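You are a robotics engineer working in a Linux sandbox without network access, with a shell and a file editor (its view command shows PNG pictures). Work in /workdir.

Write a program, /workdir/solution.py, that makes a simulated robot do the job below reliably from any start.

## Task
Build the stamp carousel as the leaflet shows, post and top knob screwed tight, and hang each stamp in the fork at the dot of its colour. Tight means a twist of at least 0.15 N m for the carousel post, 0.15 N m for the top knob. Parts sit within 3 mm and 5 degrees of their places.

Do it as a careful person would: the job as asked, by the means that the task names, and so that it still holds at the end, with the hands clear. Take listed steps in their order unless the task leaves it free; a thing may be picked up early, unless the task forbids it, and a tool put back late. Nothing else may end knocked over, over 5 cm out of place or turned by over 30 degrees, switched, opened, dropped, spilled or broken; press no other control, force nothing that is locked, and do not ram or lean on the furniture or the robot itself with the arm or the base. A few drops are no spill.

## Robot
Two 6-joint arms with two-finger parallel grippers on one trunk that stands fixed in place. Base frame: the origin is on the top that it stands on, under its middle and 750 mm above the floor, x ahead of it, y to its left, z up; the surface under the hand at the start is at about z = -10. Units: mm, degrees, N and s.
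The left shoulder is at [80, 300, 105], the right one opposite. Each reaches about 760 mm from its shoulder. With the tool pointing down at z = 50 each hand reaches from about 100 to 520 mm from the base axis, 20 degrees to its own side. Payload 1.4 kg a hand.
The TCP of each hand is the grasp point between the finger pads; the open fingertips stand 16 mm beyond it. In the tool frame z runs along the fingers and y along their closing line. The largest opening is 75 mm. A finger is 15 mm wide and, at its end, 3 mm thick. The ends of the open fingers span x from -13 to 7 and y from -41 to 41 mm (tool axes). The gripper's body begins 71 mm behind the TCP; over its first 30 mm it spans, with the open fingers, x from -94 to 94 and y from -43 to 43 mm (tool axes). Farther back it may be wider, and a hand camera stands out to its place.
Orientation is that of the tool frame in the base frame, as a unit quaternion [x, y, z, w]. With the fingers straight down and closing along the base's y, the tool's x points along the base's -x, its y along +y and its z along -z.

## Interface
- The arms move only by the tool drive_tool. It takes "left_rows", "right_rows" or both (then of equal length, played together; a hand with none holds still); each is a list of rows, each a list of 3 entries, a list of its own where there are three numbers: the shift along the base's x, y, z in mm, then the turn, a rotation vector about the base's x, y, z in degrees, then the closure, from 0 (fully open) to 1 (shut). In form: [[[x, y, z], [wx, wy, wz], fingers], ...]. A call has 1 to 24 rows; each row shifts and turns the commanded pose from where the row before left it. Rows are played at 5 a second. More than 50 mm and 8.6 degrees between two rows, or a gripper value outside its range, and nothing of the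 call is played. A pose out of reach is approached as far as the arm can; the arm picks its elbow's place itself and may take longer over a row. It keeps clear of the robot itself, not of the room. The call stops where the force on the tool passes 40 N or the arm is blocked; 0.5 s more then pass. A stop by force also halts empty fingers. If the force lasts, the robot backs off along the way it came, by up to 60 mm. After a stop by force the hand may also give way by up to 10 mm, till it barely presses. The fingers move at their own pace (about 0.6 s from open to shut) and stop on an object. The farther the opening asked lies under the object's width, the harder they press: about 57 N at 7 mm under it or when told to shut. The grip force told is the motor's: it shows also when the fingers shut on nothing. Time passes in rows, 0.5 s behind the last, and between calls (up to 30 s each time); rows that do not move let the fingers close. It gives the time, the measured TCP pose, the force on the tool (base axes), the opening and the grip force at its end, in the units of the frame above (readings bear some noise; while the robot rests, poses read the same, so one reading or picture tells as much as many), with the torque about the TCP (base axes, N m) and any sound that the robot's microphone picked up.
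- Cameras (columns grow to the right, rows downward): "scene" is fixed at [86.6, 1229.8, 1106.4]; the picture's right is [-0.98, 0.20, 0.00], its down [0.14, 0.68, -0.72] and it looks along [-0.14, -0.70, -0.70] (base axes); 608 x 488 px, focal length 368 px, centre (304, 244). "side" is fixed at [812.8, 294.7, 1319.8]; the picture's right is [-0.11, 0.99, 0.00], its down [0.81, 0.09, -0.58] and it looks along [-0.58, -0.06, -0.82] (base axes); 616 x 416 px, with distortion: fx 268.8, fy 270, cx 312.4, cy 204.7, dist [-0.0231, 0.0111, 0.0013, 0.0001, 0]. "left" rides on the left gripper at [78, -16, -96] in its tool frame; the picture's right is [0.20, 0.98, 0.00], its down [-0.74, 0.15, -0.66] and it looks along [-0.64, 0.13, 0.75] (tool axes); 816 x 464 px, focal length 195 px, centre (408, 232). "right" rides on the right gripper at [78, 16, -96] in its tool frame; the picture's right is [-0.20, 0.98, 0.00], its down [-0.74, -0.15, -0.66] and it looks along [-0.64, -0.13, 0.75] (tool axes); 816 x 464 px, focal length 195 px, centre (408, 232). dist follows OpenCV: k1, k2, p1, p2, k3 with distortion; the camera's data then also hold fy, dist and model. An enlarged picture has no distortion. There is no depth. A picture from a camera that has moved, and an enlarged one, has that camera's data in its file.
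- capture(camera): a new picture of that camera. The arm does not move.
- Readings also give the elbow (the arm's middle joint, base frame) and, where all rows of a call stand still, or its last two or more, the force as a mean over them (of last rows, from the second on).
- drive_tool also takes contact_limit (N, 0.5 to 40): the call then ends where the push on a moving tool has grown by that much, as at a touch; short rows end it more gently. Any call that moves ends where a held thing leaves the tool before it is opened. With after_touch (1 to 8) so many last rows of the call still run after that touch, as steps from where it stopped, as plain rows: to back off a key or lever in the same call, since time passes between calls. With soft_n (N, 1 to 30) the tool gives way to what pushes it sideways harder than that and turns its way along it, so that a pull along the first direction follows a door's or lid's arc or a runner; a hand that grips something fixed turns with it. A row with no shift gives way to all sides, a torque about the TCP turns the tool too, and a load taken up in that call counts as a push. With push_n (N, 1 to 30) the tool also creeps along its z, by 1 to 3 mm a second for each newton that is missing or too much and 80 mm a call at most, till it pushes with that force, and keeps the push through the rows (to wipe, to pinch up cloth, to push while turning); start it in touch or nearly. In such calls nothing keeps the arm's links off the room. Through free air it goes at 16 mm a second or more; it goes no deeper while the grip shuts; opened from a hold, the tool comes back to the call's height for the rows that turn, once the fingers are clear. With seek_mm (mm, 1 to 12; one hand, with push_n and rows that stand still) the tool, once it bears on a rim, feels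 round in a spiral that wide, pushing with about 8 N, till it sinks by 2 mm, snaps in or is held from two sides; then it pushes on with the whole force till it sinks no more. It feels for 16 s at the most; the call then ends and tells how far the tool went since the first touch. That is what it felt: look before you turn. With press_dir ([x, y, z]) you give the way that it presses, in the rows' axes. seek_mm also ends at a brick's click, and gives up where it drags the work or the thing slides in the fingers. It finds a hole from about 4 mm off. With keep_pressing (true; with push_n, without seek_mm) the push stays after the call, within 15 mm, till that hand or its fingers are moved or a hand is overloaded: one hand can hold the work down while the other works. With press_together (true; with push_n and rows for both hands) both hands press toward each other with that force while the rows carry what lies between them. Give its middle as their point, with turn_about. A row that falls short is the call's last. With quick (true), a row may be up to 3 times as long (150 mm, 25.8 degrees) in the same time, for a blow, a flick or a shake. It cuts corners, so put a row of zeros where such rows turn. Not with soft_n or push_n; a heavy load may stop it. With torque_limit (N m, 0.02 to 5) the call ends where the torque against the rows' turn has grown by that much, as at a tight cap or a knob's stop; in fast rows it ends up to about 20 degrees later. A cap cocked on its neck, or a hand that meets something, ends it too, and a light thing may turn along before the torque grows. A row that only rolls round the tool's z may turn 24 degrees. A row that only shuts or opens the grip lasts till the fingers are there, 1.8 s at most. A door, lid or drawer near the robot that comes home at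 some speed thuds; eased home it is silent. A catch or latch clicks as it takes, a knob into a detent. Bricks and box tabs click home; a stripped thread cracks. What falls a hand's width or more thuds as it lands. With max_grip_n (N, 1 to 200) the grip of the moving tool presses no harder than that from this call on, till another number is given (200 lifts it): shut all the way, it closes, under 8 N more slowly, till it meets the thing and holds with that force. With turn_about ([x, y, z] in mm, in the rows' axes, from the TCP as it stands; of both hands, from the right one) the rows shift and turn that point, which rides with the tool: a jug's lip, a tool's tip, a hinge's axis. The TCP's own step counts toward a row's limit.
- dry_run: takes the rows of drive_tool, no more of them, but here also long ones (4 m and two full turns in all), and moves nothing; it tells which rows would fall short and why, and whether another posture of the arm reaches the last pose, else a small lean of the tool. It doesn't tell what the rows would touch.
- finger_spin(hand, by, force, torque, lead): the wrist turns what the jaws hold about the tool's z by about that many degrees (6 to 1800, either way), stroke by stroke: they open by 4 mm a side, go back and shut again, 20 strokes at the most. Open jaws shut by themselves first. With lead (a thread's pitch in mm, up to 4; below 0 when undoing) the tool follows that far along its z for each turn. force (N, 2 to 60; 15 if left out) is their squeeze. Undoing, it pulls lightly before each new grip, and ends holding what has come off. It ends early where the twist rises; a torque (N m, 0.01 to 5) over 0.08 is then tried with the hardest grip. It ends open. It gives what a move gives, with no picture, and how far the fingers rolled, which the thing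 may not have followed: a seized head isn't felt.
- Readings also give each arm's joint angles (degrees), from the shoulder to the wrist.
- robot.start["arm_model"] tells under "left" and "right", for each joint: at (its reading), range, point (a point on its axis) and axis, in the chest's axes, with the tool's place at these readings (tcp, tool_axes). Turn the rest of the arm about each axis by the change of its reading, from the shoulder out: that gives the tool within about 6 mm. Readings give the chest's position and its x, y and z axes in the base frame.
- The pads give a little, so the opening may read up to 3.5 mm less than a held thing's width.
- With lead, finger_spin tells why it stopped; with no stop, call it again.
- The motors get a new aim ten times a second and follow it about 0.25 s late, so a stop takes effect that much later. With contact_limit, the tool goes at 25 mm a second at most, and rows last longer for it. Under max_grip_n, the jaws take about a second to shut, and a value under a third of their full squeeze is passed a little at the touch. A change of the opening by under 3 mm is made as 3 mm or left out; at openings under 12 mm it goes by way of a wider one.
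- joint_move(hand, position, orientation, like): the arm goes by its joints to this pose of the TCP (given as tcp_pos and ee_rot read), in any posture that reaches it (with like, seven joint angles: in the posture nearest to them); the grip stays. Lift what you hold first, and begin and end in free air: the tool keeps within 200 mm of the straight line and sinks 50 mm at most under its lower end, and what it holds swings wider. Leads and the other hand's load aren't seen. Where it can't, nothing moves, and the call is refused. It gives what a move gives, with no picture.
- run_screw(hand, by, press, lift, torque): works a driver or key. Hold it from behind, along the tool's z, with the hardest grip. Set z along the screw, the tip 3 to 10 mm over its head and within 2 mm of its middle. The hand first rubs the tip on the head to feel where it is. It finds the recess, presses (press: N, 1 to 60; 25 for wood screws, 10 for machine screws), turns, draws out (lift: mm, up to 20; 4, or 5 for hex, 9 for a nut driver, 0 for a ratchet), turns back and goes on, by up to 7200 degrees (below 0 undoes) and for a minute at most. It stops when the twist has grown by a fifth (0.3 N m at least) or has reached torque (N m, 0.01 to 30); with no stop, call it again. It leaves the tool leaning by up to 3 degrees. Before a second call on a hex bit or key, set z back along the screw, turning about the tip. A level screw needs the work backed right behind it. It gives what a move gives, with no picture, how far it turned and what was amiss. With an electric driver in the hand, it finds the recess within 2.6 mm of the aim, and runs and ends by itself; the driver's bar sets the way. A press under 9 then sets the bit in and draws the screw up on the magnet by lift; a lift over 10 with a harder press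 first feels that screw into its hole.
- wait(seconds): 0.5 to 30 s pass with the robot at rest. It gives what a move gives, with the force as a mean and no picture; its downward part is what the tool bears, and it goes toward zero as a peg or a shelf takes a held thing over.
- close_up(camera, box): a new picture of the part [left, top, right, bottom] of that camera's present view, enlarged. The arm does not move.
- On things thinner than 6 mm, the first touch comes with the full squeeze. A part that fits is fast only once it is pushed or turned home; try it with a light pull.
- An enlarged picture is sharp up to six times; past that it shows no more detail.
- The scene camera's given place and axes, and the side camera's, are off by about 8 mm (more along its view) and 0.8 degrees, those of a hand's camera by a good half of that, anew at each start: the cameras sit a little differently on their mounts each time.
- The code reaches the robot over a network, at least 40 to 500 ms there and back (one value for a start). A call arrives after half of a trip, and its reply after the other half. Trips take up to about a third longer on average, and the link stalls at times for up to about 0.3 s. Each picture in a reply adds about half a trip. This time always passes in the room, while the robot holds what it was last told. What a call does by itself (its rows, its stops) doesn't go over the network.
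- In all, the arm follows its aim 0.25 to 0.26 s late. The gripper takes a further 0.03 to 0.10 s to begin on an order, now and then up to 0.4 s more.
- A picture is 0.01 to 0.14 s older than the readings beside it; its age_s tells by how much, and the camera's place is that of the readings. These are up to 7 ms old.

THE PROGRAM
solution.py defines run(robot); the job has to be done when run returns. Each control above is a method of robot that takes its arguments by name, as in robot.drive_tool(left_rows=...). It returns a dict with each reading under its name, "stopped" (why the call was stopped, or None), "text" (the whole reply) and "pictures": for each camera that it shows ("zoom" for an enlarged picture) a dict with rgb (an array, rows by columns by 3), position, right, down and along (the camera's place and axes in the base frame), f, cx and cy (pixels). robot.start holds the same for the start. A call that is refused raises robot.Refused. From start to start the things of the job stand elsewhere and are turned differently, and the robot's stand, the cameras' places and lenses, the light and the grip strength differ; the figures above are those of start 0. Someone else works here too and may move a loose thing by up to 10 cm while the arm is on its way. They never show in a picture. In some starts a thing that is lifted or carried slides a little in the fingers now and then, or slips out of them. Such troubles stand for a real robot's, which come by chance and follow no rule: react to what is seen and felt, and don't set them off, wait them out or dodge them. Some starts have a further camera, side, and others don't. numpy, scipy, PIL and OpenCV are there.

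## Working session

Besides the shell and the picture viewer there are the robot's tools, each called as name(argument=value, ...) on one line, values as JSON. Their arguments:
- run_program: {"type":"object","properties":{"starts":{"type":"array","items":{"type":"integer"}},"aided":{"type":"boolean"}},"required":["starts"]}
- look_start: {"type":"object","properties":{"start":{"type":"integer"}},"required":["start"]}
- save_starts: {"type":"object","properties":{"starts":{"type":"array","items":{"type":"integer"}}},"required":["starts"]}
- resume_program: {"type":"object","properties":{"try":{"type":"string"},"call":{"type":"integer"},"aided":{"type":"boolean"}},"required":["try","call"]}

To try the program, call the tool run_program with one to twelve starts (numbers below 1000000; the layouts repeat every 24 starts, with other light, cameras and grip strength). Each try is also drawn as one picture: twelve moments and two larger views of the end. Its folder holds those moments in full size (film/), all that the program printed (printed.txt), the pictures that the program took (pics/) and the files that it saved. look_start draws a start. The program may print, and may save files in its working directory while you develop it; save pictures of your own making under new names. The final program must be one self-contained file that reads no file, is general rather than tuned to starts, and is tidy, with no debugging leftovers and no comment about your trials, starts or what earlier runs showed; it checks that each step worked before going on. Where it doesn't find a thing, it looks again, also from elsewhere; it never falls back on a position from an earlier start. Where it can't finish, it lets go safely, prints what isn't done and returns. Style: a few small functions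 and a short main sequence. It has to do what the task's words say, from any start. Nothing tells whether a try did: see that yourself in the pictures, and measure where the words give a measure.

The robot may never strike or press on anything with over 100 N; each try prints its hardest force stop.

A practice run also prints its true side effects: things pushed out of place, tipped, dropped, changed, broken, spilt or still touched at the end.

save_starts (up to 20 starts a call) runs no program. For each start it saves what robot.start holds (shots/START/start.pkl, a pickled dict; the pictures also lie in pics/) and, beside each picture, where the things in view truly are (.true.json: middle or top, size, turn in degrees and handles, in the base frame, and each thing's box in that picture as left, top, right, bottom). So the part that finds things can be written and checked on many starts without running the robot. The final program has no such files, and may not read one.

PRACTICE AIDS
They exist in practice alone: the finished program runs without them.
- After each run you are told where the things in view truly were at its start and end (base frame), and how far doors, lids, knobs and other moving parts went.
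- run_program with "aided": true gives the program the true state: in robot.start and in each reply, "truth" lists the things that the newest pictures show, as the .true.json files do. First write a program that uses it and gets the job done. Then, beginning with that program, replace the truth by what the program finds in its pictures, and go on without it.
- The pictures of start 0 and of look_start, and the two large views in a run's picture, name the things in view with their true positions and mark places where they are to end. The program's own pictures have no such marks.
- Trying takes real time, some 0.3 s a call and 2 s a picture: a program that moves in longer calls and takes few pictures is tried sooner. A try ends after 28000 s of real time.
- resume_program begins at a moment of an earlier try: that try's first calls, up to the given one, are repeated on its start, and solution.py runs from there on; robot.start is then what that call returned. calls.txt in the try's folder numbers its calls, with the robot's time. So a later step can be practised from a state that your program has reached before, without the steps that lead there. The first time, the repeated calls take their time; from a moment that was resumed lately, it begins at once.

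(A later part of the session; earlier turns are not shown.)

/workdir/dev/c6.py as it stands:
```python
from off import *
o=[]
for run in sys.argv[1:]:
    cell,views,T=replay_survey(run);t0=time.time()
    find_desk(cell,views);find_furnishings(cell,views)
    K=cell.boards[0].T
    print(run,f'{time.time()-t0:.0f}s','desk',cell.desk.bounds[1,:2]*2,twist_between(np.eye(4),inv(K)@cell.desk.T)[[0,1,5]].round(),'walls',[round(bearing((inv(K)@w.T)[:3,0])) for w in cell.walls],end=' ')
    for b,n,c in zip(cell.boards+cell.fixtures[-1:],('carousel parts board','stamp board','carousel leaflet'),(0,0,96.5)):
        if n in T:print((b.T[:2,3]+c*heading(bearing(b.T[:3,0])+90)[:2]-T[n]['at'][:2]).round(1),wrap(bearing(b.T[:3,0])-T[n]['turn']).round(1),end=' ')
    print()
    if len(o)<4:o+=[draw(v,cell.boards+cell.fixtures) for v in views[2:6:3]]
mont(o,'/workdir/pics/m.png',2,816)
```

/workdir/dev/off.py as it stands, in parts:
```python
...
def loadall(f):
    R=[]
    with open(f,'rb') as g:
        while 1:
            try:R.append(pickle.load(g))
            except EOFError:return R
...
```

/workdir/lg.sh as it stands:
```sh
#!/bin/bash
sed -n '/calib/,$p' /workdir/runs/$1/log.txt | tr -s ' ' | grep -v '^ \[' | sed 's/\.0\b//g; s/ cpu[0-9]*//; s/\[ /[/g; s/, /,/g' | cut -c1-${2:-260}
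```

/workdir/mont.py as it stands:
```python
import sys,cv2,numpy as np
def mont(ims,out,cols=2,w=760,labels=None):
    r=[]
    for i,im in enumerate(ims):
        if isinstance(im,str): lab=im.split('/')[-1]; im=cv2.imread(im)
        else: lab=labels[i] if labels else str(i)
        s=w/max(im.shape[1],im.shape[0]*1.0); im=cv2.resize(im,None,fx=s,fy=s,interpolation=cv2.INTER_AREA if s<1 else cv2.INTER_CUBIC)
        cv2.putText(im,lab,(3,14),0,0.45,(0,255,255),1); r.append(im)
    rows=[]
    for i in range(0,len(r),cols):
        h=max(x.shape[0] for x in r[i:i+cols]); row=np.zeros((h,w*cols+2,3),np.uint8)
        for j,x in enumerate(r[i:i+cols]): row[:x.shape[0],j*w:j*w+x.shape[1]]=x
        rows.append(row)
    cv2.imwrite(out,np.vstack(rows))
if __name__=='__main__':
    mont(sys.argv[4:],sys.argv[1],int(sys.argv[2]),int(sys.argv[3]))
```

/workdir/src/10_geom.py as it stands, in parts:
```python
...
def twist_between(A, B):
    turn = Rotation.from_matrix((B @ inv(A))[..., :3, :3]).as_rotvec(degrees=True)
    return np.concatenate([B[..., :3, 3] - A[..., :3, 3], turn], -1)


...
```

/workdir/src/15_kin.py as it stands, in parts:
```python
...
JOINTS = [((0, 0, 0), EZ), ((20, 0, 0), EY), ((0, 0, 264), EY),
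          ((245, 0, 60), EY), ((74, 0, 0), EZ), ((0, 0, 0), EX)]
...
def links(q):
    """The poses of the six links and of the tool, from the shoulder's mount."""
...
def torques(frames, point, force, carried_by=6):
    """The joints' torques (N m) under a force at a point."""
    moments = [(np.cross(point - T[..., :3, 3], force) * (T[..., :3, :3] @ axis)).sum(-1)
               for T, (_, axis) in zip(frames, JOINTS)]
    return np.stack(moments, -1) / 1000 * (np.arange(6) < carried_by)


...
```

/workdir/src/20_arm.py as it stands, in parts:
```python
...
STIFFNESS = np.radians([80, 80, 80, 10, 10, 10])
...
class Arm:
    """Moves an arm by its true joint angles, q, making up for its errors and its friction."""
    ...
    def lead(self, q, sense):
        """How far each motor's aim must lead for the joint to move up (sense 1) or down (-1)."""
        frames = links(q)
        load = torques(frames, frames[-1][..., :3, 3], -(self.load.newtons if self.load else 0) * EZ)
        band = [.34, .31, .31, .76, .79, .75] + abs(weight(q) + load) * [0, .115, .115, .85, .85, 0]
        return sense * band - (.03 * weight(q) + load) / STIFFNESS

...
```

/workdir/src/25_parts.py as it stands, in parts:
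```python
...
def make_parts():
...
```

```bash
cd /workdir && ./lg.sh 015_start5 200 | tail -32; grep -A12 calib runs/015_start5/log.txt | tr -s ' ' | head -11; cd dev; python3 c6.py 015_start8; r=../runs/015_start5/fits; python3 ../mont.py ../pics/m.png 2 816 $(ls $r/* | tail -4)
```

```text
[65 86s] calib [array([[0.01,-0.08,-0.36,-0.16,0.38,-1.04],
[65 86s] grasp right 24 120 cost 11
[67 91s] fit#28 post 0.76 at [452.5 31.8 11.2] lean 0.4 moved [-3.9 -2.5 3.2 -0.1 -0.4 -0. ] err [-1. -1. 3.] y-0 t0
[67 91s] fit#29 post 0.78 at [452.4 31.8 11.2] lean 0.3 moved [-0.1 -0. 0. -0.1 -0.3 -0. ] err [-1. -1. 3.] y-0 t0
[70 97s] settle [-1.2 -2.95 7.76 -0.06 -0.1 -0.37] -> [0.16 -0.77 0.73 -0.32 0.38 -0.04] calls 3
[78 113s] settle [3.51 -1.03 3.62 0.19 -0.7 -0.42] -> [-1.03 0.08 -1.53 0.11 -0.02 -0.02] calls 7
[81 117s] fit#30 post 0.73 at [449.5 31.8 40.4] lean 0.6 moved [-0.5 -0.1 -0.6 0.3 -0.1 -0.5] err [-2. -0. 3.] y-0 t1
[81 117s] did pick post:[450,33,84] y-86 t1
[83 120s] fit#31 post 0.72 at [340.2 -117.6 51.9] lean 0.5 moved [0.2 0.1 -0.3 -0.1 0.3 -0.2] err [-2. 0. 2.] y-0 t1
[87 128s] settle [-4.18 -2.01 -0.78 -0.03 0.45 -0.07] -> [-0.24 -0.38 0.06 -0.1 -0.2 -0.19] calls 3
[88 128s] fit#32 foot 0.66 at [336. -121.1 1. ] lean 0.4 moved [0.1 0.2 1. -0.3 0.1 -0. ] err [0. 0. 1.] y0 t0
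[89 128s] fit#33 post 0.69 at [335.9 -120.7 45.8] lean 0.2 moved [-0. 0. 0. 0.1 -0.1 0. ] err [-1. 0. 1.] y-0 t0
[91 133s] settle [-2.13 -0.6 0.91 -0.16 0.2 0.04] -> [-0.11 -0.22 1.01 0.09 0.17 0. ] calls 1
[92 133s] fit#34 foot 0.71 at [335.3 -120.8 1.4] lean 0.4 moved [-0.7 0.3 0.4 -0.1 -0.1 -0. ] err [-1. 1. 1.] y0 t0
[96 140s] settle [-0.92 0.16 -1.56 0.02 0.11 0. ] -> [-0.32 -0.11 -0.38 -0.26 0.12 0.13] calls 4
[109 180s] TROUBLE the post does not go down ['run','stack_on','lower']
[109 180s] END
[65 86s cpu7] calib [array([[ 0.01, -0.08, -0.36, -0.16, 0.38, -1.04],
 [ 0. , 0.04, 0.04, 0.36, 1.04, 0. ],
 [ 0.09, 0.01, -0.02, 0.07, 0.05, 0.05],
 [ 0. , -0. , 1.48, -0.3 , -0.71, 0. ],
 [ 3.13, -0.78, -2.97, 0.28, 0.42, 0.15]]), array([[-0.54, 1.06, -0.28, 1.4 , 3.36, -0.05],
 [ 0. , 0.02, 0.05, 0.46, 0.95, 0. ],
 [ 0.12, 0.01, 0. , 0.06, 0.11, 0.16],
 [ 8.66, -7.81, 2.57, -0.08, -1.66, -0.01],
 [-1.61, 0.25, 4.02, -0.06, -0.08, -0.5 ]])] gauge [ 2.77 -5.29 4. 0. 0. 0.53]
[65 86s cpu7] grasp right 24 120 cost 11
[67 91s cpu7] fit#28 post 0.76 at [452.5 31.8 11.2] lean 0.4 moved [-3.9 -2.5 3.2 -0.1 -0.4 -0. ] err [-1. -1. 3.] y-0 t0
015_start8 left [('w', np.float64(1.0)), ('f', np.float64(0.0)), ('f', np.float64(-1.2)), ('w', np.float64(1.1)), ('f', np.float64(0.2)), ('w', np.float64(0.8)), ('f', np.float64(-1.1)), ('f', np.float64(-0.6)), ('w', np.float64(1.8)), ('f', np.float64(-0.1))]
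015_start8 right []
015_start8 1s desk [595.62 771.8 ] [-42. -16. 180.] walls [0, 90] [0.5 0.5] 0.3 [-2.4  0. ] 0.1 [ 1.6 -2.2] -0.7 
```

View /workdir/pics/m.png

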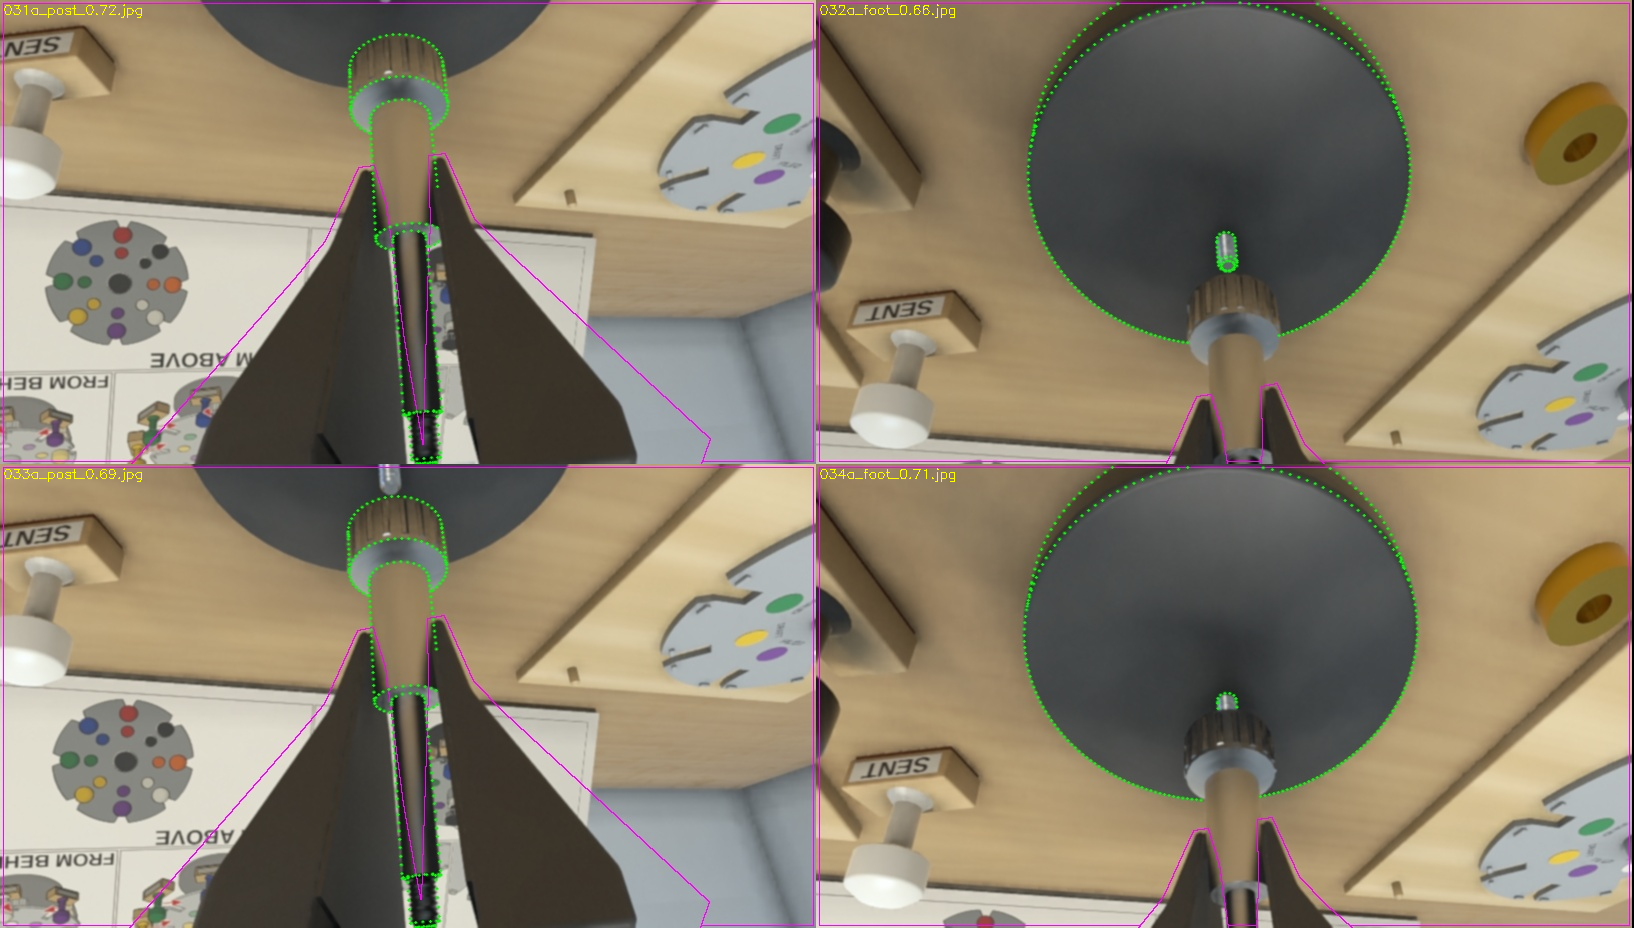

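```bash
cd /workdir/dev; cat > dr.py <<'E'
from off import *
run=sys.argv[1];D=loadall(f'/workdir/runs/{run}/drives.pkl');a,b=map(int,sys.argv[2:4])
class A:load=None
P=make_parts()
for d in D:
    if a<=d['n']<=b:
        A.load=P.get(d['load']);bias=Arm.lead(A,d['m'],0);band=Arm.lead(A,d['m'],1)-bias
        print(d['n'],'/'.join(x[:4] for x in d['by'] if x not in('follow','g','_settle'))[-14:],d['tool'][:3,3].round(1),'dm',(d['m']-d['m0']).round(1),'rel',((d['a']-d['m']-bias)/band).round(1),'F',np.round(d['F']),d['T'][2],d['gap'])
E
python3 dr.py 015_start5 64 104 | tr -s ' '
```

```text
66 pick/reac/trav [423.4 15.4 122.8] dm [ 33.1 45.5 -44.9 -20.9 -16.5 23.5] rel [ 0.1 1. -2. -0.1 -0.8 1.2] F [-8. -9. -5.] 0.07 32.2
68 pick/reac/sett [423.6 15.2 134. ] dm [-0.2 -0.1 -2.2 1.9 0. 0.2] rel [-0.8 -1. -0.6 0.4 -0.8 0.8] F [-2. -2. -6.] 0.16 32.2
69 pick/reac/sett [424.3 15.4 132.2] dm [ 0. -0.1 0.5 -0.7 -0.1 -0.2] rel [-0.9 -1.5 2.1 -0.9 -0.9 -0.9] F [ 9. 10. 4.] -0.09 32.2
70 pick/reac/sett [422.1 13.2 129.8] dm [ 0. -0.9 1.9 -0.9 -0.2 0. ] rel [-1.1 -1.3 1.4 -0.5 -0.8 -1.1] F [10. 10. 4.] -0.03 32.2
71 reac/line/thro [445.2 30.7 56.5] dm [-0.4 8.4 2.6 -9.8 0.8 -0.7] rel [-1.7 0.7 0.2 -0.8 0.5 -0.9] F [-7. -5. -1.] -0.08 32.2
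72 pick/reac/sett [447.2 27.6 58.4] dm [-0.3 -0. -0.4 0.6 -0.5 0.1] rel [-1.3 0.8 -1.3 0.7 -0.6 -1.2] F [-10. -8. -4.] -0.04 32.2
73 pick/reac/sett [451.7 32.5 65.4] dm [ 0.2 0. -1.3 -0.4 -0.1 0.2] rel [ 0.2 0.9 -0.5 -0.7 -1. 0.4] F [-10. -10. -2.] 0.06 32.2
74 pick/reac/sett [450.8 31.3 60.7] dm [ 0. 0. 1. -0.6 -0.1 -0.1] rel [ 0.2 -1.3 1.7 -0.9 -0.9 0.5] F [11. 10. 2.] 0.06 32.2
75 pick/reac/sett [448.1 29.4 58.8] dm [ 0. -1.1 2.3 -1.3 0.2 -0.1] rel [ 0. -0.9 0.3 -0.1 0.7 0.6] F [11. 9. 2.] -0.01 32.2
76 pick/reac/sett [447.8 28.2 61.3] dm [-0.2 0.2 -1. 1.3 0. 0. ] rel [-0.4 1.1 -1. 0.5 0.7 0.5] F [-11. -9. -2.] 0.04 32.2
77 pick/reac/sett [446.6 28.6 59.6] dm [ 0.2 0.7 -1. 1. 0. -0. ] rel [ 0.3 0.9 -0.5 0.2 0.6 1.1] F [-10. -10. -4.] 0.08 32.2
78 pick/reac/sett [449.7 29.5 61.7] dm [-0.2 0.3 -0.8 0.1 -0.1 0.2] rel [-0.3 0.9 -0.6 0.2 0.7 0.8] F [-7. -5. -2.] 0.08 32.2
79 fetc/pick/grip [448.7 30.8 61.4] dm [-0.1 0.1 -0.1 0.1 0.6 -0. ] rel [-0.1 0.8 -0.5 0.1 0. 0.9] F [-9. -8. 0.] 0.01 15.4
80 pick/line/thro [447.1 29.7 90. ] dm [-0. 0.7 -7.8 7.6 0. -0.1] rel [-0.3 0.9 -0.3 0.4 0.5 -0.6] F [-10. -9. -4.] -0.08 15.4
82 stac/fetc/trav [ 336.6 -120.1 101.8] dm [ -6.9 -43.8 58.2 -15.3 1.5 -4.1] rel [-0.5 -1.4 1.9 -0.7 0.4 -0.4] F [5. 4. 1.] -0.11 15.2
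84 hove/line/thro [ 336.5 -121.2 96.5] dm [ 0.5 -0.1 1.3 -1.3 -1. 0.5] rel [ 1.1 -1.6 1.7 -0.6 -0.6 1.3] F [7. 5. 1.] 0.14 15.2
85 stac/hove/sett [ 331. -124.3 96.6] dm [ 0. -0.9 0.8 0.8 0.3 0.1] rel [ 1.2 -1.4 1.8 0.6 0.8 1.2] F [6. 4. 0.] 0.05 15.2
86 stac/hove/sett [ 330.9 -123.6 95.1] dm [-0.1 0.3 -0. -0.1 0.5 -0.1] rel [ 1.5 0.4 -0.2 -0.8 0.2 1.3] F [-5. -4. -4.] 0.03 15.2
87 stac/hove/sett [ 332.5 -122.8 95.6] dm [ 0. 0.2 -0.2 -0.2 -0.2 -0.2] rel [ 1.5 0.9 -0.8 -0.7 -0.7 -0.3] F [-6. -6. -5.] -0.03 15.2
90 hove/line/thro [ 334.9 -121.9 83.7] dm [ 0.1 1.1 1.7 -2.7 -0.6 0.3] rel [ 1.4 0.7 1. -0.4 -0.9 1.1] F [1. 0. 2.] 0.1 15.2
91 stac/hove/sett [ 332.9 -122.3 83.6] dm [ 0.3 -0.3 0.2 0.3 -0.3 0.1] rel [ 1. -1.2 1. 0.8 -0.6 1.1] F [7. 4. 1.] 0.14 15.2
93 stac/hove/sett [ 335.2 -120.7 84. ] dm [ 0. -0.1 0.2 -1. -0.1 0. ] rel [ 1.2 -1.2 1.2 -0.4 -0.6 1.2] F [8. 3. 2.] 0.06 15.2
94 stac/hove/sett [ 332. -121.7 82.7] dm [ 0.1 -0.1 0.3 0.6 0.3 0.2] rel [ 1.1 -1.3 1.4 0.7 0.9 1.1] F [6. 4. 0.] 0.09 15.2
95 stac/hove/sett [ 332.8 -122.8 82.5] dm [-0.3 0. 0. -0.1 0.2 -0.2] rel [ 0.1 -1.3 1.5 -0.7 0.6 -0.5] F [5. 4. 1.] -0.07 15.2
96 stac/hove/sett [ 332.3 -122.1 82.5] dm [ 0.2 0. -0. 0. -0.2 0.1] rel [ 1. -1.3 1.6 -0.7 -0.7 0.9] F [5. 2. 1.] 0.09 15.2
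97 lowe/line/thro [ 334.8 -120.1 79.8] dm [ 0. 0.5 0.2 -1.2 -0. -0.1] rel [ 0.7 1. 1.7 -0.8 -0.9 -0.7] F [2. 1. 4.] -0.01 15.2
98 lowe/line/thro [ 334.9 -120.1 79.9] dm [ 0. -0.1 0.1 -0.1 -0. -0. ] rel [ 0.4 0.8 2.1 -1.1 -0.7 -0.3] F [1. 1. 6.] 0.01 15.2
99 stac/lowe/thro [ 337.1 -120.1 80. ] dm [-0.1 -0.2 0.3 -0.8 -0.2 -0. ] rel [-0.6 1. 0.2 -0.5 0.2 -0.7] F [-3. -1. -0.] -0.04 15.2
100 lowe/line/thro [ 335.1 -119. 79.7] dm [ 0.3 -0.1 0.1 0.1 0.2 0. ] rel [ 0.3 1.4 1.6 1.3 1.1 -0.3] F [-0. -1. 3.] -0.04 15.2
102 stac/lowe/thro [ 336.3 -120.9 80.1] dm [-0.4 0. -0.1 0.2 0.1 -0.2] rel [ 0. 1.5 -0.3 1. -0. -0.3] F [-4. -2. -0.] -0.02 15.2
103 lowe/line/thro [ 335. -119.4 79.9] dm [ 0.4 -0. 0. 0. -0.2 -0. ] rel [ 0.7 1.4 1.7 0.8 -0.3 -0. ] F [-0. -2. 3.] 0.01 15.2
```

```bash
cd /workdir/dev; cat > dr2.py <<'E'
from off import *
run=sys.argv[1];D=loadall(f'/workdir/runs/{run}/drives.pkl');a,b=map(int,sys.argv[2:4])
for d in D:
    if a<=d['n']<=b:
        fr=links(d['m']);tau=torques(fr,fr[-1][:3,3],np.array(d['F']))+np.array([T[:3,:3]@ax@d['T'] for T,(_,ax) in zip(fr,JOINTS)])
        real=d['m']-tau/STIFFNESS
        print(d['n'],d['k'],'lead',(d['a']-d['m']).round(1),'felt',(real-d['m']).round(1),'cart',twist_between(fr[-1],links(d['a'])[-1]).round(1)[:3],'diff',twist_between(links(d['a'])[-1],links(real)[-1]).round(1))
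E
python3 dr2.py 015_start5 50 98 | tr -s ' '
```

```text
53 48 lead [ 0.8 0.6 0.8 0.7 0.6 -0.5] felt [ 0.3 0.5 0.4 -0.6 2.1 -0.1] cart [-6.2 -1.7 -4.8] diff [ 0.7 6.9 1.4 2.3 0.4 -0.7]
56 48 lead [ 0.3 0.9 0.3 0.4 -1.1 -0.6] felt [ 0.5 0.3 -0.2 -1.8 -0.1 -1.2] cart [ 0.9 -0.5 -2.5] diff [ 1.9 8.9 0.7 3.2 -0.6 0.5]
59 48 lead [-0.3 -1.3 1.6 -1.5 0.9 -1.1] felt [-0.7 0.3 1.6 8.5 1.7 1.4] cart [-1.3 0. -2.7] diff [-33.8 -15. -8.5 -3.6 10.1 -2.6]
62 48 lead [-0.5 -0.9 1. 0.7 0.7 0.8] felt [-0.3 0.3 1.3 6.5 -2.1 0.1] cart [-7.5 -0.3 -0.3] diff [-22.3 -12.1 -1.7 -4. 6.7 0.8]
66 48 lead [ 0. 1.2 -2. -0.2 -0.6 0.9] felt [ 0.4 -1.5 -2.8 -18.1 0.7 1.1] cart [6.7 5.1 1.5] diff [ 44. 51.7 63.2 15.6 -14.7 1. ]
68 1 lead [-0.3 -1.8 -0.7 0.4 -0.7 0.6] felt [-0.2 -1.8 -1.6 -5.3 -0.9 0.8] cart [ 2. -3.2 18.2] diff [18.2 17.4 13.7 4.4 -4.9 -0.1]
69 1 lead [-0.3 -2.4 1.9 -1.4 -0.8 -0.7] felt [-0.5 1. 2.7 19.1 -2. -1.7] cart [ 2. -5.4 11. ] diff [-60.8 -64. -37. -17.9 17.3 0.4]
70 1 lead [-0.4 -2.2 1.3 -0.8 -0.7 -0.8] felt [-0.4 0.9 2.7 20. -1.6 -1.3] cart [ 2.2 -5.7 11.7] diff [-65.9 -64.6 -36.3 -18. 18. 0.2]
71 12 lead [-0.6 0.9 0.1 -1.2 0.4 -0.7] felt [ -0.1 -0.7 -1.8 -12.6 -0.3 -0.2] cart [ 5.7 -0.8 -7.1] diff [ 37.6 37.8 44.8 9.8 -11.3 -0.4]
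72 1 lead [-0.5 1. -1.4 0.8 -0.5 -0.9] felt [ -0.1 -1.9 -3.1 -18. -1.2 -0.3] cart [ 5.2 -3.6 -1.9] diff [ 57.7 53.5 72.9 15.5 -17.7 -0.6]
73 1 lead [ 0.1 1.1 -0.6 -1.1 -0.8 0.3] felt [ 0.3 -1.4 -3. -20.7 0.5 1. ] cart [ 5.6 3.2 -5. ] diff [ 55.6 60.2 79.8 17.7 -17.1 0.6]
74 1 lead [ 0.1 -2.3 1.5 -1.3 -0.8 0.4] felt [-0.1 1.1 2.9 19.6 -0.6 -0.3] cart [ 1.2 -0.7 12.9] diff [-70.5 -66.9 -40.8 -17.4 18.9 0.5]
75 1 lead [ 0. -1.7 0.2 -0.3 0.6 0.5] felt [ 0.1 1.1 2.8 19.2 0.6 -0.3] cart [-0.3 2.5 13.8] diff [-71.5 -64.8 -41.8 -17. 18.3 0.8]
76 1 lead [-0.1 1.5 -1.1 0.6 0.6 0.4] felt [ -0.3 -1.2 -2.9 -19.2 -0.4 0.7] cart [ 0.2 1. -7.5] diff [ 63.8 52.4 74.5 15.9 -18.5 -0.9]
77 1 lead [ 0.1 1.2 -0.6 0.2 0.5 0.8] felt [ 0.4 -1.7 -3.2 -20.2 1.1 1.3] cart [-1.3 2.8 -7.3] diff [ 60.8 62.6 82.1 18.2 -18.4 0.2]
78 1 lead [-0.1 1.2 -0.7 0.1 0.5 0.6] felt [ -0.3 -0.9 -1.8 -12.2 -0.5 0.7] cart [ 0.5 1.9 -6.6] diff [ 42.8 32.7 45.6 9.8 -12.1 -0.8]
79 1 lead [-0. 1.1 -0.6 0.1 -0. 0.7] felt [ 0. -0.4 -2.1 -16.5 0.6 0.8] cart [ 1.1 1.1 -6.3] diff [ 50.1 49. 51.8 13.5 -14. 0.3]
80 12 lead [-0.1 0.8 -0.7 -0.1 0.3 -0.5] felt [ -0. -1.7 -3. -19.5 -0.5 -0.2] cart [ 2.3 1.4 -2.6] diff [ 60. 52.1 73.8 15.8 -18.2 -0.6]
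82 48 lead [-0.2 -1.9 1.5 -1.6 0.3 -0.3] felt [-0.1 0.2 1.5 9.1 -0.3 -0.8] cart [-0.1 -0.5 3.9] diff [-35.8 -27.4 -19.3 -7.9 10. 0.3]
84 12 lead [ 0.4 -2. 1.3 -1.5 -0.6 1. ] felt [-0.1 0.1 1.6 10.5 -0.5 0.6] cart [-0.6 1.1 5.7] diff [-40.8 -32.8 -21.8 -8.5 11.7 -0.1]
85 1 lead [ 0.4 -1.8 1.4 0.2 0.6 0.9] felt [ 0.1 0.2 1.5 10.4 1. 0.5] cart [-8.6 -0.1 1.8] diff [-35.1 -26.5 -17.2 -7. 10.1 0.2]
86 1 lead [ 0.5 0. -0.6 -1.7 0.1 1. ] felt [ 0.2 -1.1 -2.3 -10.5 1.2 0.8] cart [5.6 9.2 5. ] diff [33.5 25.2 31.2 7.4 -8.9 0.4]
87 1 lead [ 0.5 0.5 -1.2 -1.6 -0.6 -0.2] felt [ 0.3 -1.2 -2.8 -13.6 0.6 0.1] cart [9.5 8. 6.4] diff [ 41. 33.2 40.8 10. -11.6 0.2]
90 12 lead [ 0.5 0.3 0.6 -1.2 -0.8 0.8] felt [0. 0.5 0.7 1.8 0.1 0.6] cart [ 1. 2. -3.6] diff [-10.3 -7.8 -4.3 -1.3 3. 0.2]
91 1 lead [ 0.3 -1.7 0.6 0.6 -0.6 0.8] felt [ 0.2 0.4 1.9 11.4 0.9 0.8] cart [-4.3 -2.2 5. ] diff [-44.8 -28.8 -23.1 -7.3 12.3 0.3]
93 1 lead [ 0.4 -1.6 0.8 -1.2 -0.6 0.9] felt [ 0.5 0.6 2. 10.8 1.8 0.7] cart [0.2 2. 5.9] diff [-50.3 -28.6 -26.1 -7.4 13.7 1.1]
94 1 lead [ 0.4 -1.7 1. 0.3 0.7 0.8] felt [-0. 0.3 1.6 10.1 0.7 0.6] cart [-7.2 0.6 3.2] diff [-35.4 -28.6 -19.3 -7.4 9.9 -0.3]
95 1 lead [ 0. -1.7 1.1 -1.6 0.5 -0.4] felt [-0.2 0.3 1.5 8.6 -0.3 -0.5] cart [0.9 2.1 5.2] diff [-35.1 -29.4 -20. -8. 9.7 -0.3]
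96 1 lead [ 0.3 -1.7 1.2 -1.6 -0.7 0.6] felt [0.1 0.2 1.2 7. 0.5 0.5] cart [1. 1.4 4.9] diff [-31.1 -20.2 -17.5 -5.4 9.1 0.3]
97 12 lead [ 0.2 0.6 1.3 -1.7 -0.8 -0.6] felt [ 0.1 1. 1.3 3.3 0.2 -0.1] cart [ 0.9 -1. -7.8] diff [-18.6 -10.5 -7. -2.3 5. -0.1]
98 12 lead [ 0.1 0.3 1.7 -2.2 -0.7 -0.2] felt [ 0.1 1.3 1.6 3.3 0.1 -0. ] cart [ 1. -0.9 -8.3] diff [-20. -12.3 -10.2 -3.2 5.7 0. ]
```

```bash
cd /workdir && ls && wc -l src/*.py dev/*.py
```

```text
__pycache__
dev
ed.py
lay.py
lg.sh
mk.sh
mont.py
pics
plan.py
runs
shots
solution.py
src
start0
   116 src/10_geom.py
    56 src/15_kin.py
   138 src/20_arm.py
   157 src/25_parts.py
   160 src/30_view.py
   106 src/35_calib.py
   177 src/40_plan.py
    61 src/50_survey.py
   147 src/60_skills.py
    84 src/70_build.py
    12 src/80_main.py
    50 dev/a1.py
     7 dev/a2.py
    41 dev/a3.py
    38 dev/a4.py
    58 dev/aid.py
    16 dev/b1.py
     5 dev/b2.py
    16 dev/b3.py
    41 dev/b4.py
    28 dev/b5.py
     8 dev/b6.py
    14 dev/c1.py
     6 dev/c2.py
    10 dev/c3.py
    14 dev/c4.py
     9 dev/c5.py
    12 dev/c6.py
     9 dev/c7.py
     8 dev/dr.py
     7 dev/dr2.py
    27 dev/e1.py
    22 dev/e2.py
    12 dev/e3.py
    25 dev/e4.py
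    17 dev/e5.py
    19 dev/f1.py
    36 dev/f2.py
    16 dev/f3.py
    23 dev/kin0.py
    75 dev/lib0.py
   115 dev/off.py
    39 dev/rec.py
     9 dev/show.py
    48 dev/sim.py
     8 dev/truth.py
    37 dev/v0.py
  2139 total
```

```bash
cd /workdir && cat src/10_geom.py src/15_kin.py src/20_arm.py
```

```text
"""Builds the stamp carousel and hangs the stamps, guided by the hand cameras.

Poses are 4x4 matrices in a frame like the base frame, but with the desk top at z = 0.
A part's own frame has its origin in the middle of its underside and z along its axis.
Lengths are in mm and angles in degrees.
"""
import copy

import cv2
import numpy as np
from scipy import ndimage
from scipy.optimize import least_squares
from scipy.spatial.transform import Rotation

EX, EY, EZ = AXES = np.eye(3)


class Trouble(Exception):
    """A step did not work out."""


# ---------------------------------------------------------------- geometry

def norm(v):
    return np.sqrt(np.einsum("...i,...i", v, v))


def unit(v):
    return v / (norm(v)[..., None] + 1e-12)


def pose(position=(0, 0, 0), turn=(0, 0, 0)):
    """Poses from positions and rotation vectors."""
    position, turn = np.broadcast_arrays(position, turn)
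    matrices = Rotation.from_rotvec(np.radians(turn).reshape(-1, 3)).as_matrix()
    T = np.zeros(turn.shape[:-1] + (4, 4))
    T[..., :3, :3], T[..., :3, 3], T[..., 3, 3] = matrices.reshape(turn.shape + (3,)), position, 1
    return T


def turned(axis, angle, position=(0, 0, 0)):
    return pose(position, np.multiply.outer(angle, axis))


def lifted(T, height):
    return pose(np.multiply.outer(height, EZ)) @ T


def inv(T):
    return np.linalg.inv(T)


def apply(T, points):
    return np.asarray(points) @ T[:3, :3].T + T[:3, 3]


def nudged(T, twist):
    """T shifted by twist[:3] and turned about its own origin by twist[3:]."""
    out = pose(turn=twist[..., 3:]) @ T
    out[..., :3, 3] = T[..., :3, 3] + twist[..., :3]
    return out


def twist_between(A, B):
    turn = Rotation.from_matrix((B @ inv(A))[..., :3, :3]).as_rotvec(degrees=True)
    return np.concatenate([B[..., :3, 3] - A[..., :3, 3], turn], -1)


def aligned(T, axis=EZ):
    """T with its z turned onto an axis the short way."""
    cross = np.cross(T[:3, 2], axis)
    angle = np.degrees(np.arctan2(norm(cross), T[:3, 2] @ axis))
    return nudged(T, np.r_[0, 0, 0, angle * unit(cross + 1e-9 * T[:3, 0])])


def lean(T):
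    return np.degrees(np.arccos(np.clip(T[..., 2, 2], -1, 1)))


def heading(angle):
    a = np.radians(angle)
    return np.stack([np.cos(a), np.sin(a), 0 * a], -1)


def bearing(v):
    return np.degrees(np.arctan2(v[..., 1], v[..., 0]))


def wrap(angle):
    return (angle + 180) % 360 - 180


def grid(*axes):
    return np.stack(np.meshgrid(*axes, indexing="ij"), -1).reshape(-1, len(axes)).astype(float)


def segments(corners, step):
    """Points along a polyline, with its direction at each."""
    corners = np.asarray(corners, float)
    points, along = [], []
    for a, b in zip(corners, corners[1:]):
        n = max(1, int(norm(b - a) / step))
        points.append(a + np.outer((np.arange(n) + .5) / n, b - a))
        along.append(np.tile(unit(b - a), (n, 1)))
    return np.vstack(points), np.vstack(along)


def circle(centre, radius, step):
    angles = np.linspace(0, 360, max(12, int(6.3 * radius / step)), endpoint=False)
    return centre + radius * heading(angles), heading(angles + 90)


def joined(edges):
    return tuple(np.vstack(column) for column in zip(*edges))


# ---------------------------------------------------------------- kinematics

JOINTS = [((0, 0, 0), EZ), ((20, 0, 0), EY), ((0, 0, 264), EY),
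          ((245, 0, 60), EY), ((74, 0, 0), EZ), ((0, 0, 0), EX)]
FLANGE = pose((166.3, 0, -44), (0, 90, 0))
LOWEST = np.array([-140, -80, -58, -85, -85, -116])
HIGHEST = np.array([140, 110, 82, 86, 85, 116])
MASSES = [(0, (0, 0, 0)), (1.3, (0, 0, 132)), (1, (122, 0, 30)),
          (.45, (74, 0, 0)), (.9, (56, 0, 0)), (.2, (86, 0, -44))]


def links(q):
    """The poses of the six links and of the tool, from the shoulder's mount."""
    T, frames = np.eye(4), []
    for angle, (offset, axis) in zip(np.moveaxis(q, -1, 0), JOINTS):
        T = T @ turned(axis, angle, offset)
        frames.append(T)
    return frames + [T @ FLANGE]


def joints(T):
    """The angles that give a tool pose; the elbow comes out straight where it is too far."""
    W = T @ inv(FLANGE)
    wrist = W[..., :3, 3]
    swing = bearing(wrist)
    R = turned(EZ, -swing) @ W
    pitch = np.arctan2(-R[..., 2, 0], R[..., 0, 0])
    yaw = np.arcsin(np.clip(R[..., 1, 0], -1, 1))
    roll = np.arctan2(-R[..., 1, 2], R[..., 1, 1])
    out = norm(wrist[..., :2]) - 20 - 74 * np.cos(pitch)
    up = wrist[..., 2] + 74 * np.sin(pitch)
    upper, fore = 264, np.hypot(245, 60)
    bend = np.arccos(np.clip((out ** 2 + up ** 2 - upper ** 2 - fore ** 2) / (2 * upper * fore), -1, 1))
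    shoulder = np.arctan2(out, up) - np.arctan2(fore * np.sin(bend), upper + fore * np.cos(bend))
    elbow = bend - np.arctan2(245, 60)
    angles = np.radians(swing), shoulder, elbow, pitch - shoulder - elbow, yaw, roll
    return np.degrees(np.stack(angles, -1))


def slack(q):
    return np.minimum(q - LOWEST, HIGHEST - q).min(-1)


def torques(frames, point, force, carried_by=6):
    """The joints' torques (N m) under a force at a point."""
    moments = [(np.cross(point - T[..., :3, 3], force) * (T[..., :3, :3] @ axis)).sum(-1)
               for T, (_, axis) in zip(frames, JOINTS)]
    return np.stack(moments, -1) / 1000 * (np.arange(6) < carried_by)


def weight(q):
    frames = links(q)
    return sum(torques(frames, frames[i][..., :3, :] @ (*centre, 1), -9.81 * mass * EZ, i + 1)
               for i, (mass, centre) in enumerate(MASSES) if mass)


# ---------------------------------------------------------------- arms

# An arm's calibration, by rows: joint offsets, sag per N m, play, mount twist, camera twist.
USUAL = np.array([[0, 0, 0, -1, 0, 0], [0, .04, .06, .22, .85, 0], [.15, 0, 0, .1, .15, .3],
                  [0, 0, 5, 0, -.8, 0], [0, 0, 0, 0, 0, 0]])
SPREAD = np.array([[.7, .7, .7, 2.5, 2.5, 2.5], [0, .04, .08, .3, .5, 0], [.07, .03, .03, .07, .1, .2],
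                   [3, 3, 6, .5, .5, .1], [4, 4, 4, .5, .5, .5]])
CAMERAS = {"left": pose((77.9, -16.6, -96.8), (-34.32, -27.94, 74.72)),
           "right": pose((78.7, 17.3, -96.9), (-29.5, -36.24, 96.83))}
STIFFNESS = np.radians([80, 80, 80, 10, 10, 10])
WIDE_OPEN = 75


class Arm:
    """Moves an arm by its true joint angles, q, making up for its errors and its friction."""

    def __init__(self, robot, name):
        self.robot, self.name = robot, name
        self.nominal_mount = pose((60, 300 if name == "left" else -300, 105))
        self.calibration, self.play, self.load = USUAL.copy(), np.zeros(6), None
        self.motors = self.aim = self.reading(robot.start)
        self.gap = self.opening = robot.start[name + "_finger_gap"]
        self.aim_known, self.ready, self.twist, self.berth = False, False, 0, self.q

    @property
    def mount(self):
        return nudged(self.nominal_mount, self.calibration[3])

    @property
    def camera(self):
        return nudged(CAMERAS[self.name], self.calibration[4])

    @property
    def q(self):
        return self.motors + self.error(self.motors, self.play)

    @property
    def tool(self):
        return self.tool_at(self.motors, self.play)

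    def error(self, motors, play):
        offset, sag, backlash = self.calibration[:3]
        return offset + sag * weight(motors) - backlash * play

    def tool_at(self, motors, play):
        return self.mount @ links(motors + self.error(motors, play))[-1]

    def solve(self, T):
        return joints(inv(self.mount) @ T)

    def slack(self, q):
        return slack(q - self.calibration[0])

    def lead(self, q, sense):
        """How far each motor's aim must lead for the joint to move up (sense 1) or down (-1)."""
        frames = links(q)
        load = torques(frames, frames[-1][..., :3, 3], -(self.load.newtons if self.load else 0) * EZ)
        band = [.34, .31, .31, .76, .79, .75] + abs(weight(q) + load) * [0, .115, .115, .85, .85, 0]
        return sense * band - (.03 * weight(q) + load) / STIFFNESS

    def reading(self, reply):
        turn = Rotation.from_quat(reply[self.name + "_ee_rot"]).as_rotvec(degrees=True)
        return joints(inv(self.nominal_mount) @ pose(reply[self.name + "_tcp_pos"], turn))

    def take(self, reply):
        motors = self.reading(reply)
        self.play = np.clip(self.play + 4 * np.sign(self.aim - motors) * abs(motors - self.motors), -1, 1)
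        self.motors, self.gap = motors, reply[self.name + "_finger_gap"]
        self.twist = reply[self.name + "_wrist_torque"][2]
        if self.load:
            self.load.T = self.tool @ self.load.in_hand

    def reset_aim(self):
        """Makes the commanded pose known again by setting it to where the arm is."""
        self.aim, self.aim_known = np.clip(self.motors, LOWEST - 1, HIGHEST + 1), True
        T = self.nominal_mount @ links(self.aim)[-1]
        like = self.robot.wait(seconds=.5)[self.name + "_joint angles"]
        self.take(self.robot.joint_move(hand=self.name, position=T[:3, 3].tolist(), like=like,
                                        orientation=Rotation.from_matrix(T[:3, :3]).as_quat().tolist()))

    def drive(self, aims, pace=1., rest=4, **options):
        """Plays motor aims as evenly paced rows, then rows of rest."""
        if not self.aim_known:
            self.reset_aim()
        aims = resampled(np.vstack([self.aim, aims]), 8 * len(aims))
        T = links(aims)[-1]
        steps = twist_between(T[:-1], T[1:])
        way = np.r_[0, np.cumsum(np.maximum(norm(steps[:, :3]) / 45, norm(steps[:, 3:]) / 8) + 1e-6)]
        aims = np.vstack([resampled(aims, int(way[-1] / pace) + 1, way)] + rest * [aims[-1]])
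        T = links(aims)[-1]
        closure = float(np.clip(1 - self.opening / WIDE_OPEN, 0, 1))
        rows = [[s[:3].tolist(), s[3:].tolist(), closure] for s in twist_between(T[:-1], T[1:]).round(5)]
        for first in range(0, len(rows), 24):
            reply = self.robot.drive_tool(**{self.name + "_rows": rows[first:first + 24]}, **options)
            self.aim = aims[:first + 25][-1]
            self.take(reply)
            if reply["stopped"]:
                self.aim, self.aim_known = self.motors, False
                raise Trouble(reply["stopped"])

    def follow(self, path, pace=1., **options):
        sense = np.zeros((len(path) + 1, 6))
        for i, step in enumerate(np.diff(np.vstack([self.q, path]), axis=0)):
            sense[i] = np.clip(sense[i - 1] + step / .15, -1, 1)
        self.drive(path - self.error(path, sense[:-1]) + self.lead(path, sense[:-1]), pace, **options)

    def through(self, poses, pace=.25, **options):
        path = self.solve(poses)
        if self.slack(path).min() < -2:
            raise Trouble("out of reach")
        self.follow(path, pace, **options)

    def line(self, goal, pace=.25):
        self.through(nudged(self.tool, np.outer(np.linspace(0, 1, 13)[1:], twist_between(self.tool, goal))), pace)

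    def settle(self, goal, tolerance=.6):
        """Creeps onto a nearby pose; a slight turn is taken for noise."""
        for _ in range(7):
            miss = twist_between(self.tool, goal)
            miss[3:] -= miss[3:].clip(-.2, .2)
            if norm(miss[:3] * [1, 1, .6]) < tolerance and norm(miss[3:]) < tolerance:
                break
            q = self.solve(nudged(self.tool, miss))
            step, bias, band = q - self.q, self.lead(q, 0), self.lead(q, 1) - self.lead(q, 0)
            sense = (self.aim - self.motors - bias) / band
            sense = np.where(abs(sense) > .65, np.sign(sense), sense)
            self.drive([self.aim + .9 * (step + band * (np.sign(step) - sense) * (abs(step) > .04))])

    def grip(self, opening, force=200):
        self.opening = opening
        self.drive([self.aim], rest=2, max_grip_n=force)


def resampled(path, steps, way=None):
    way = np.arange(len(path)) if way is None else way
    return np.stack([np.interp(np.linspace(0, way[-1], steps + 1), way, column) for column in path.T], -1)
```

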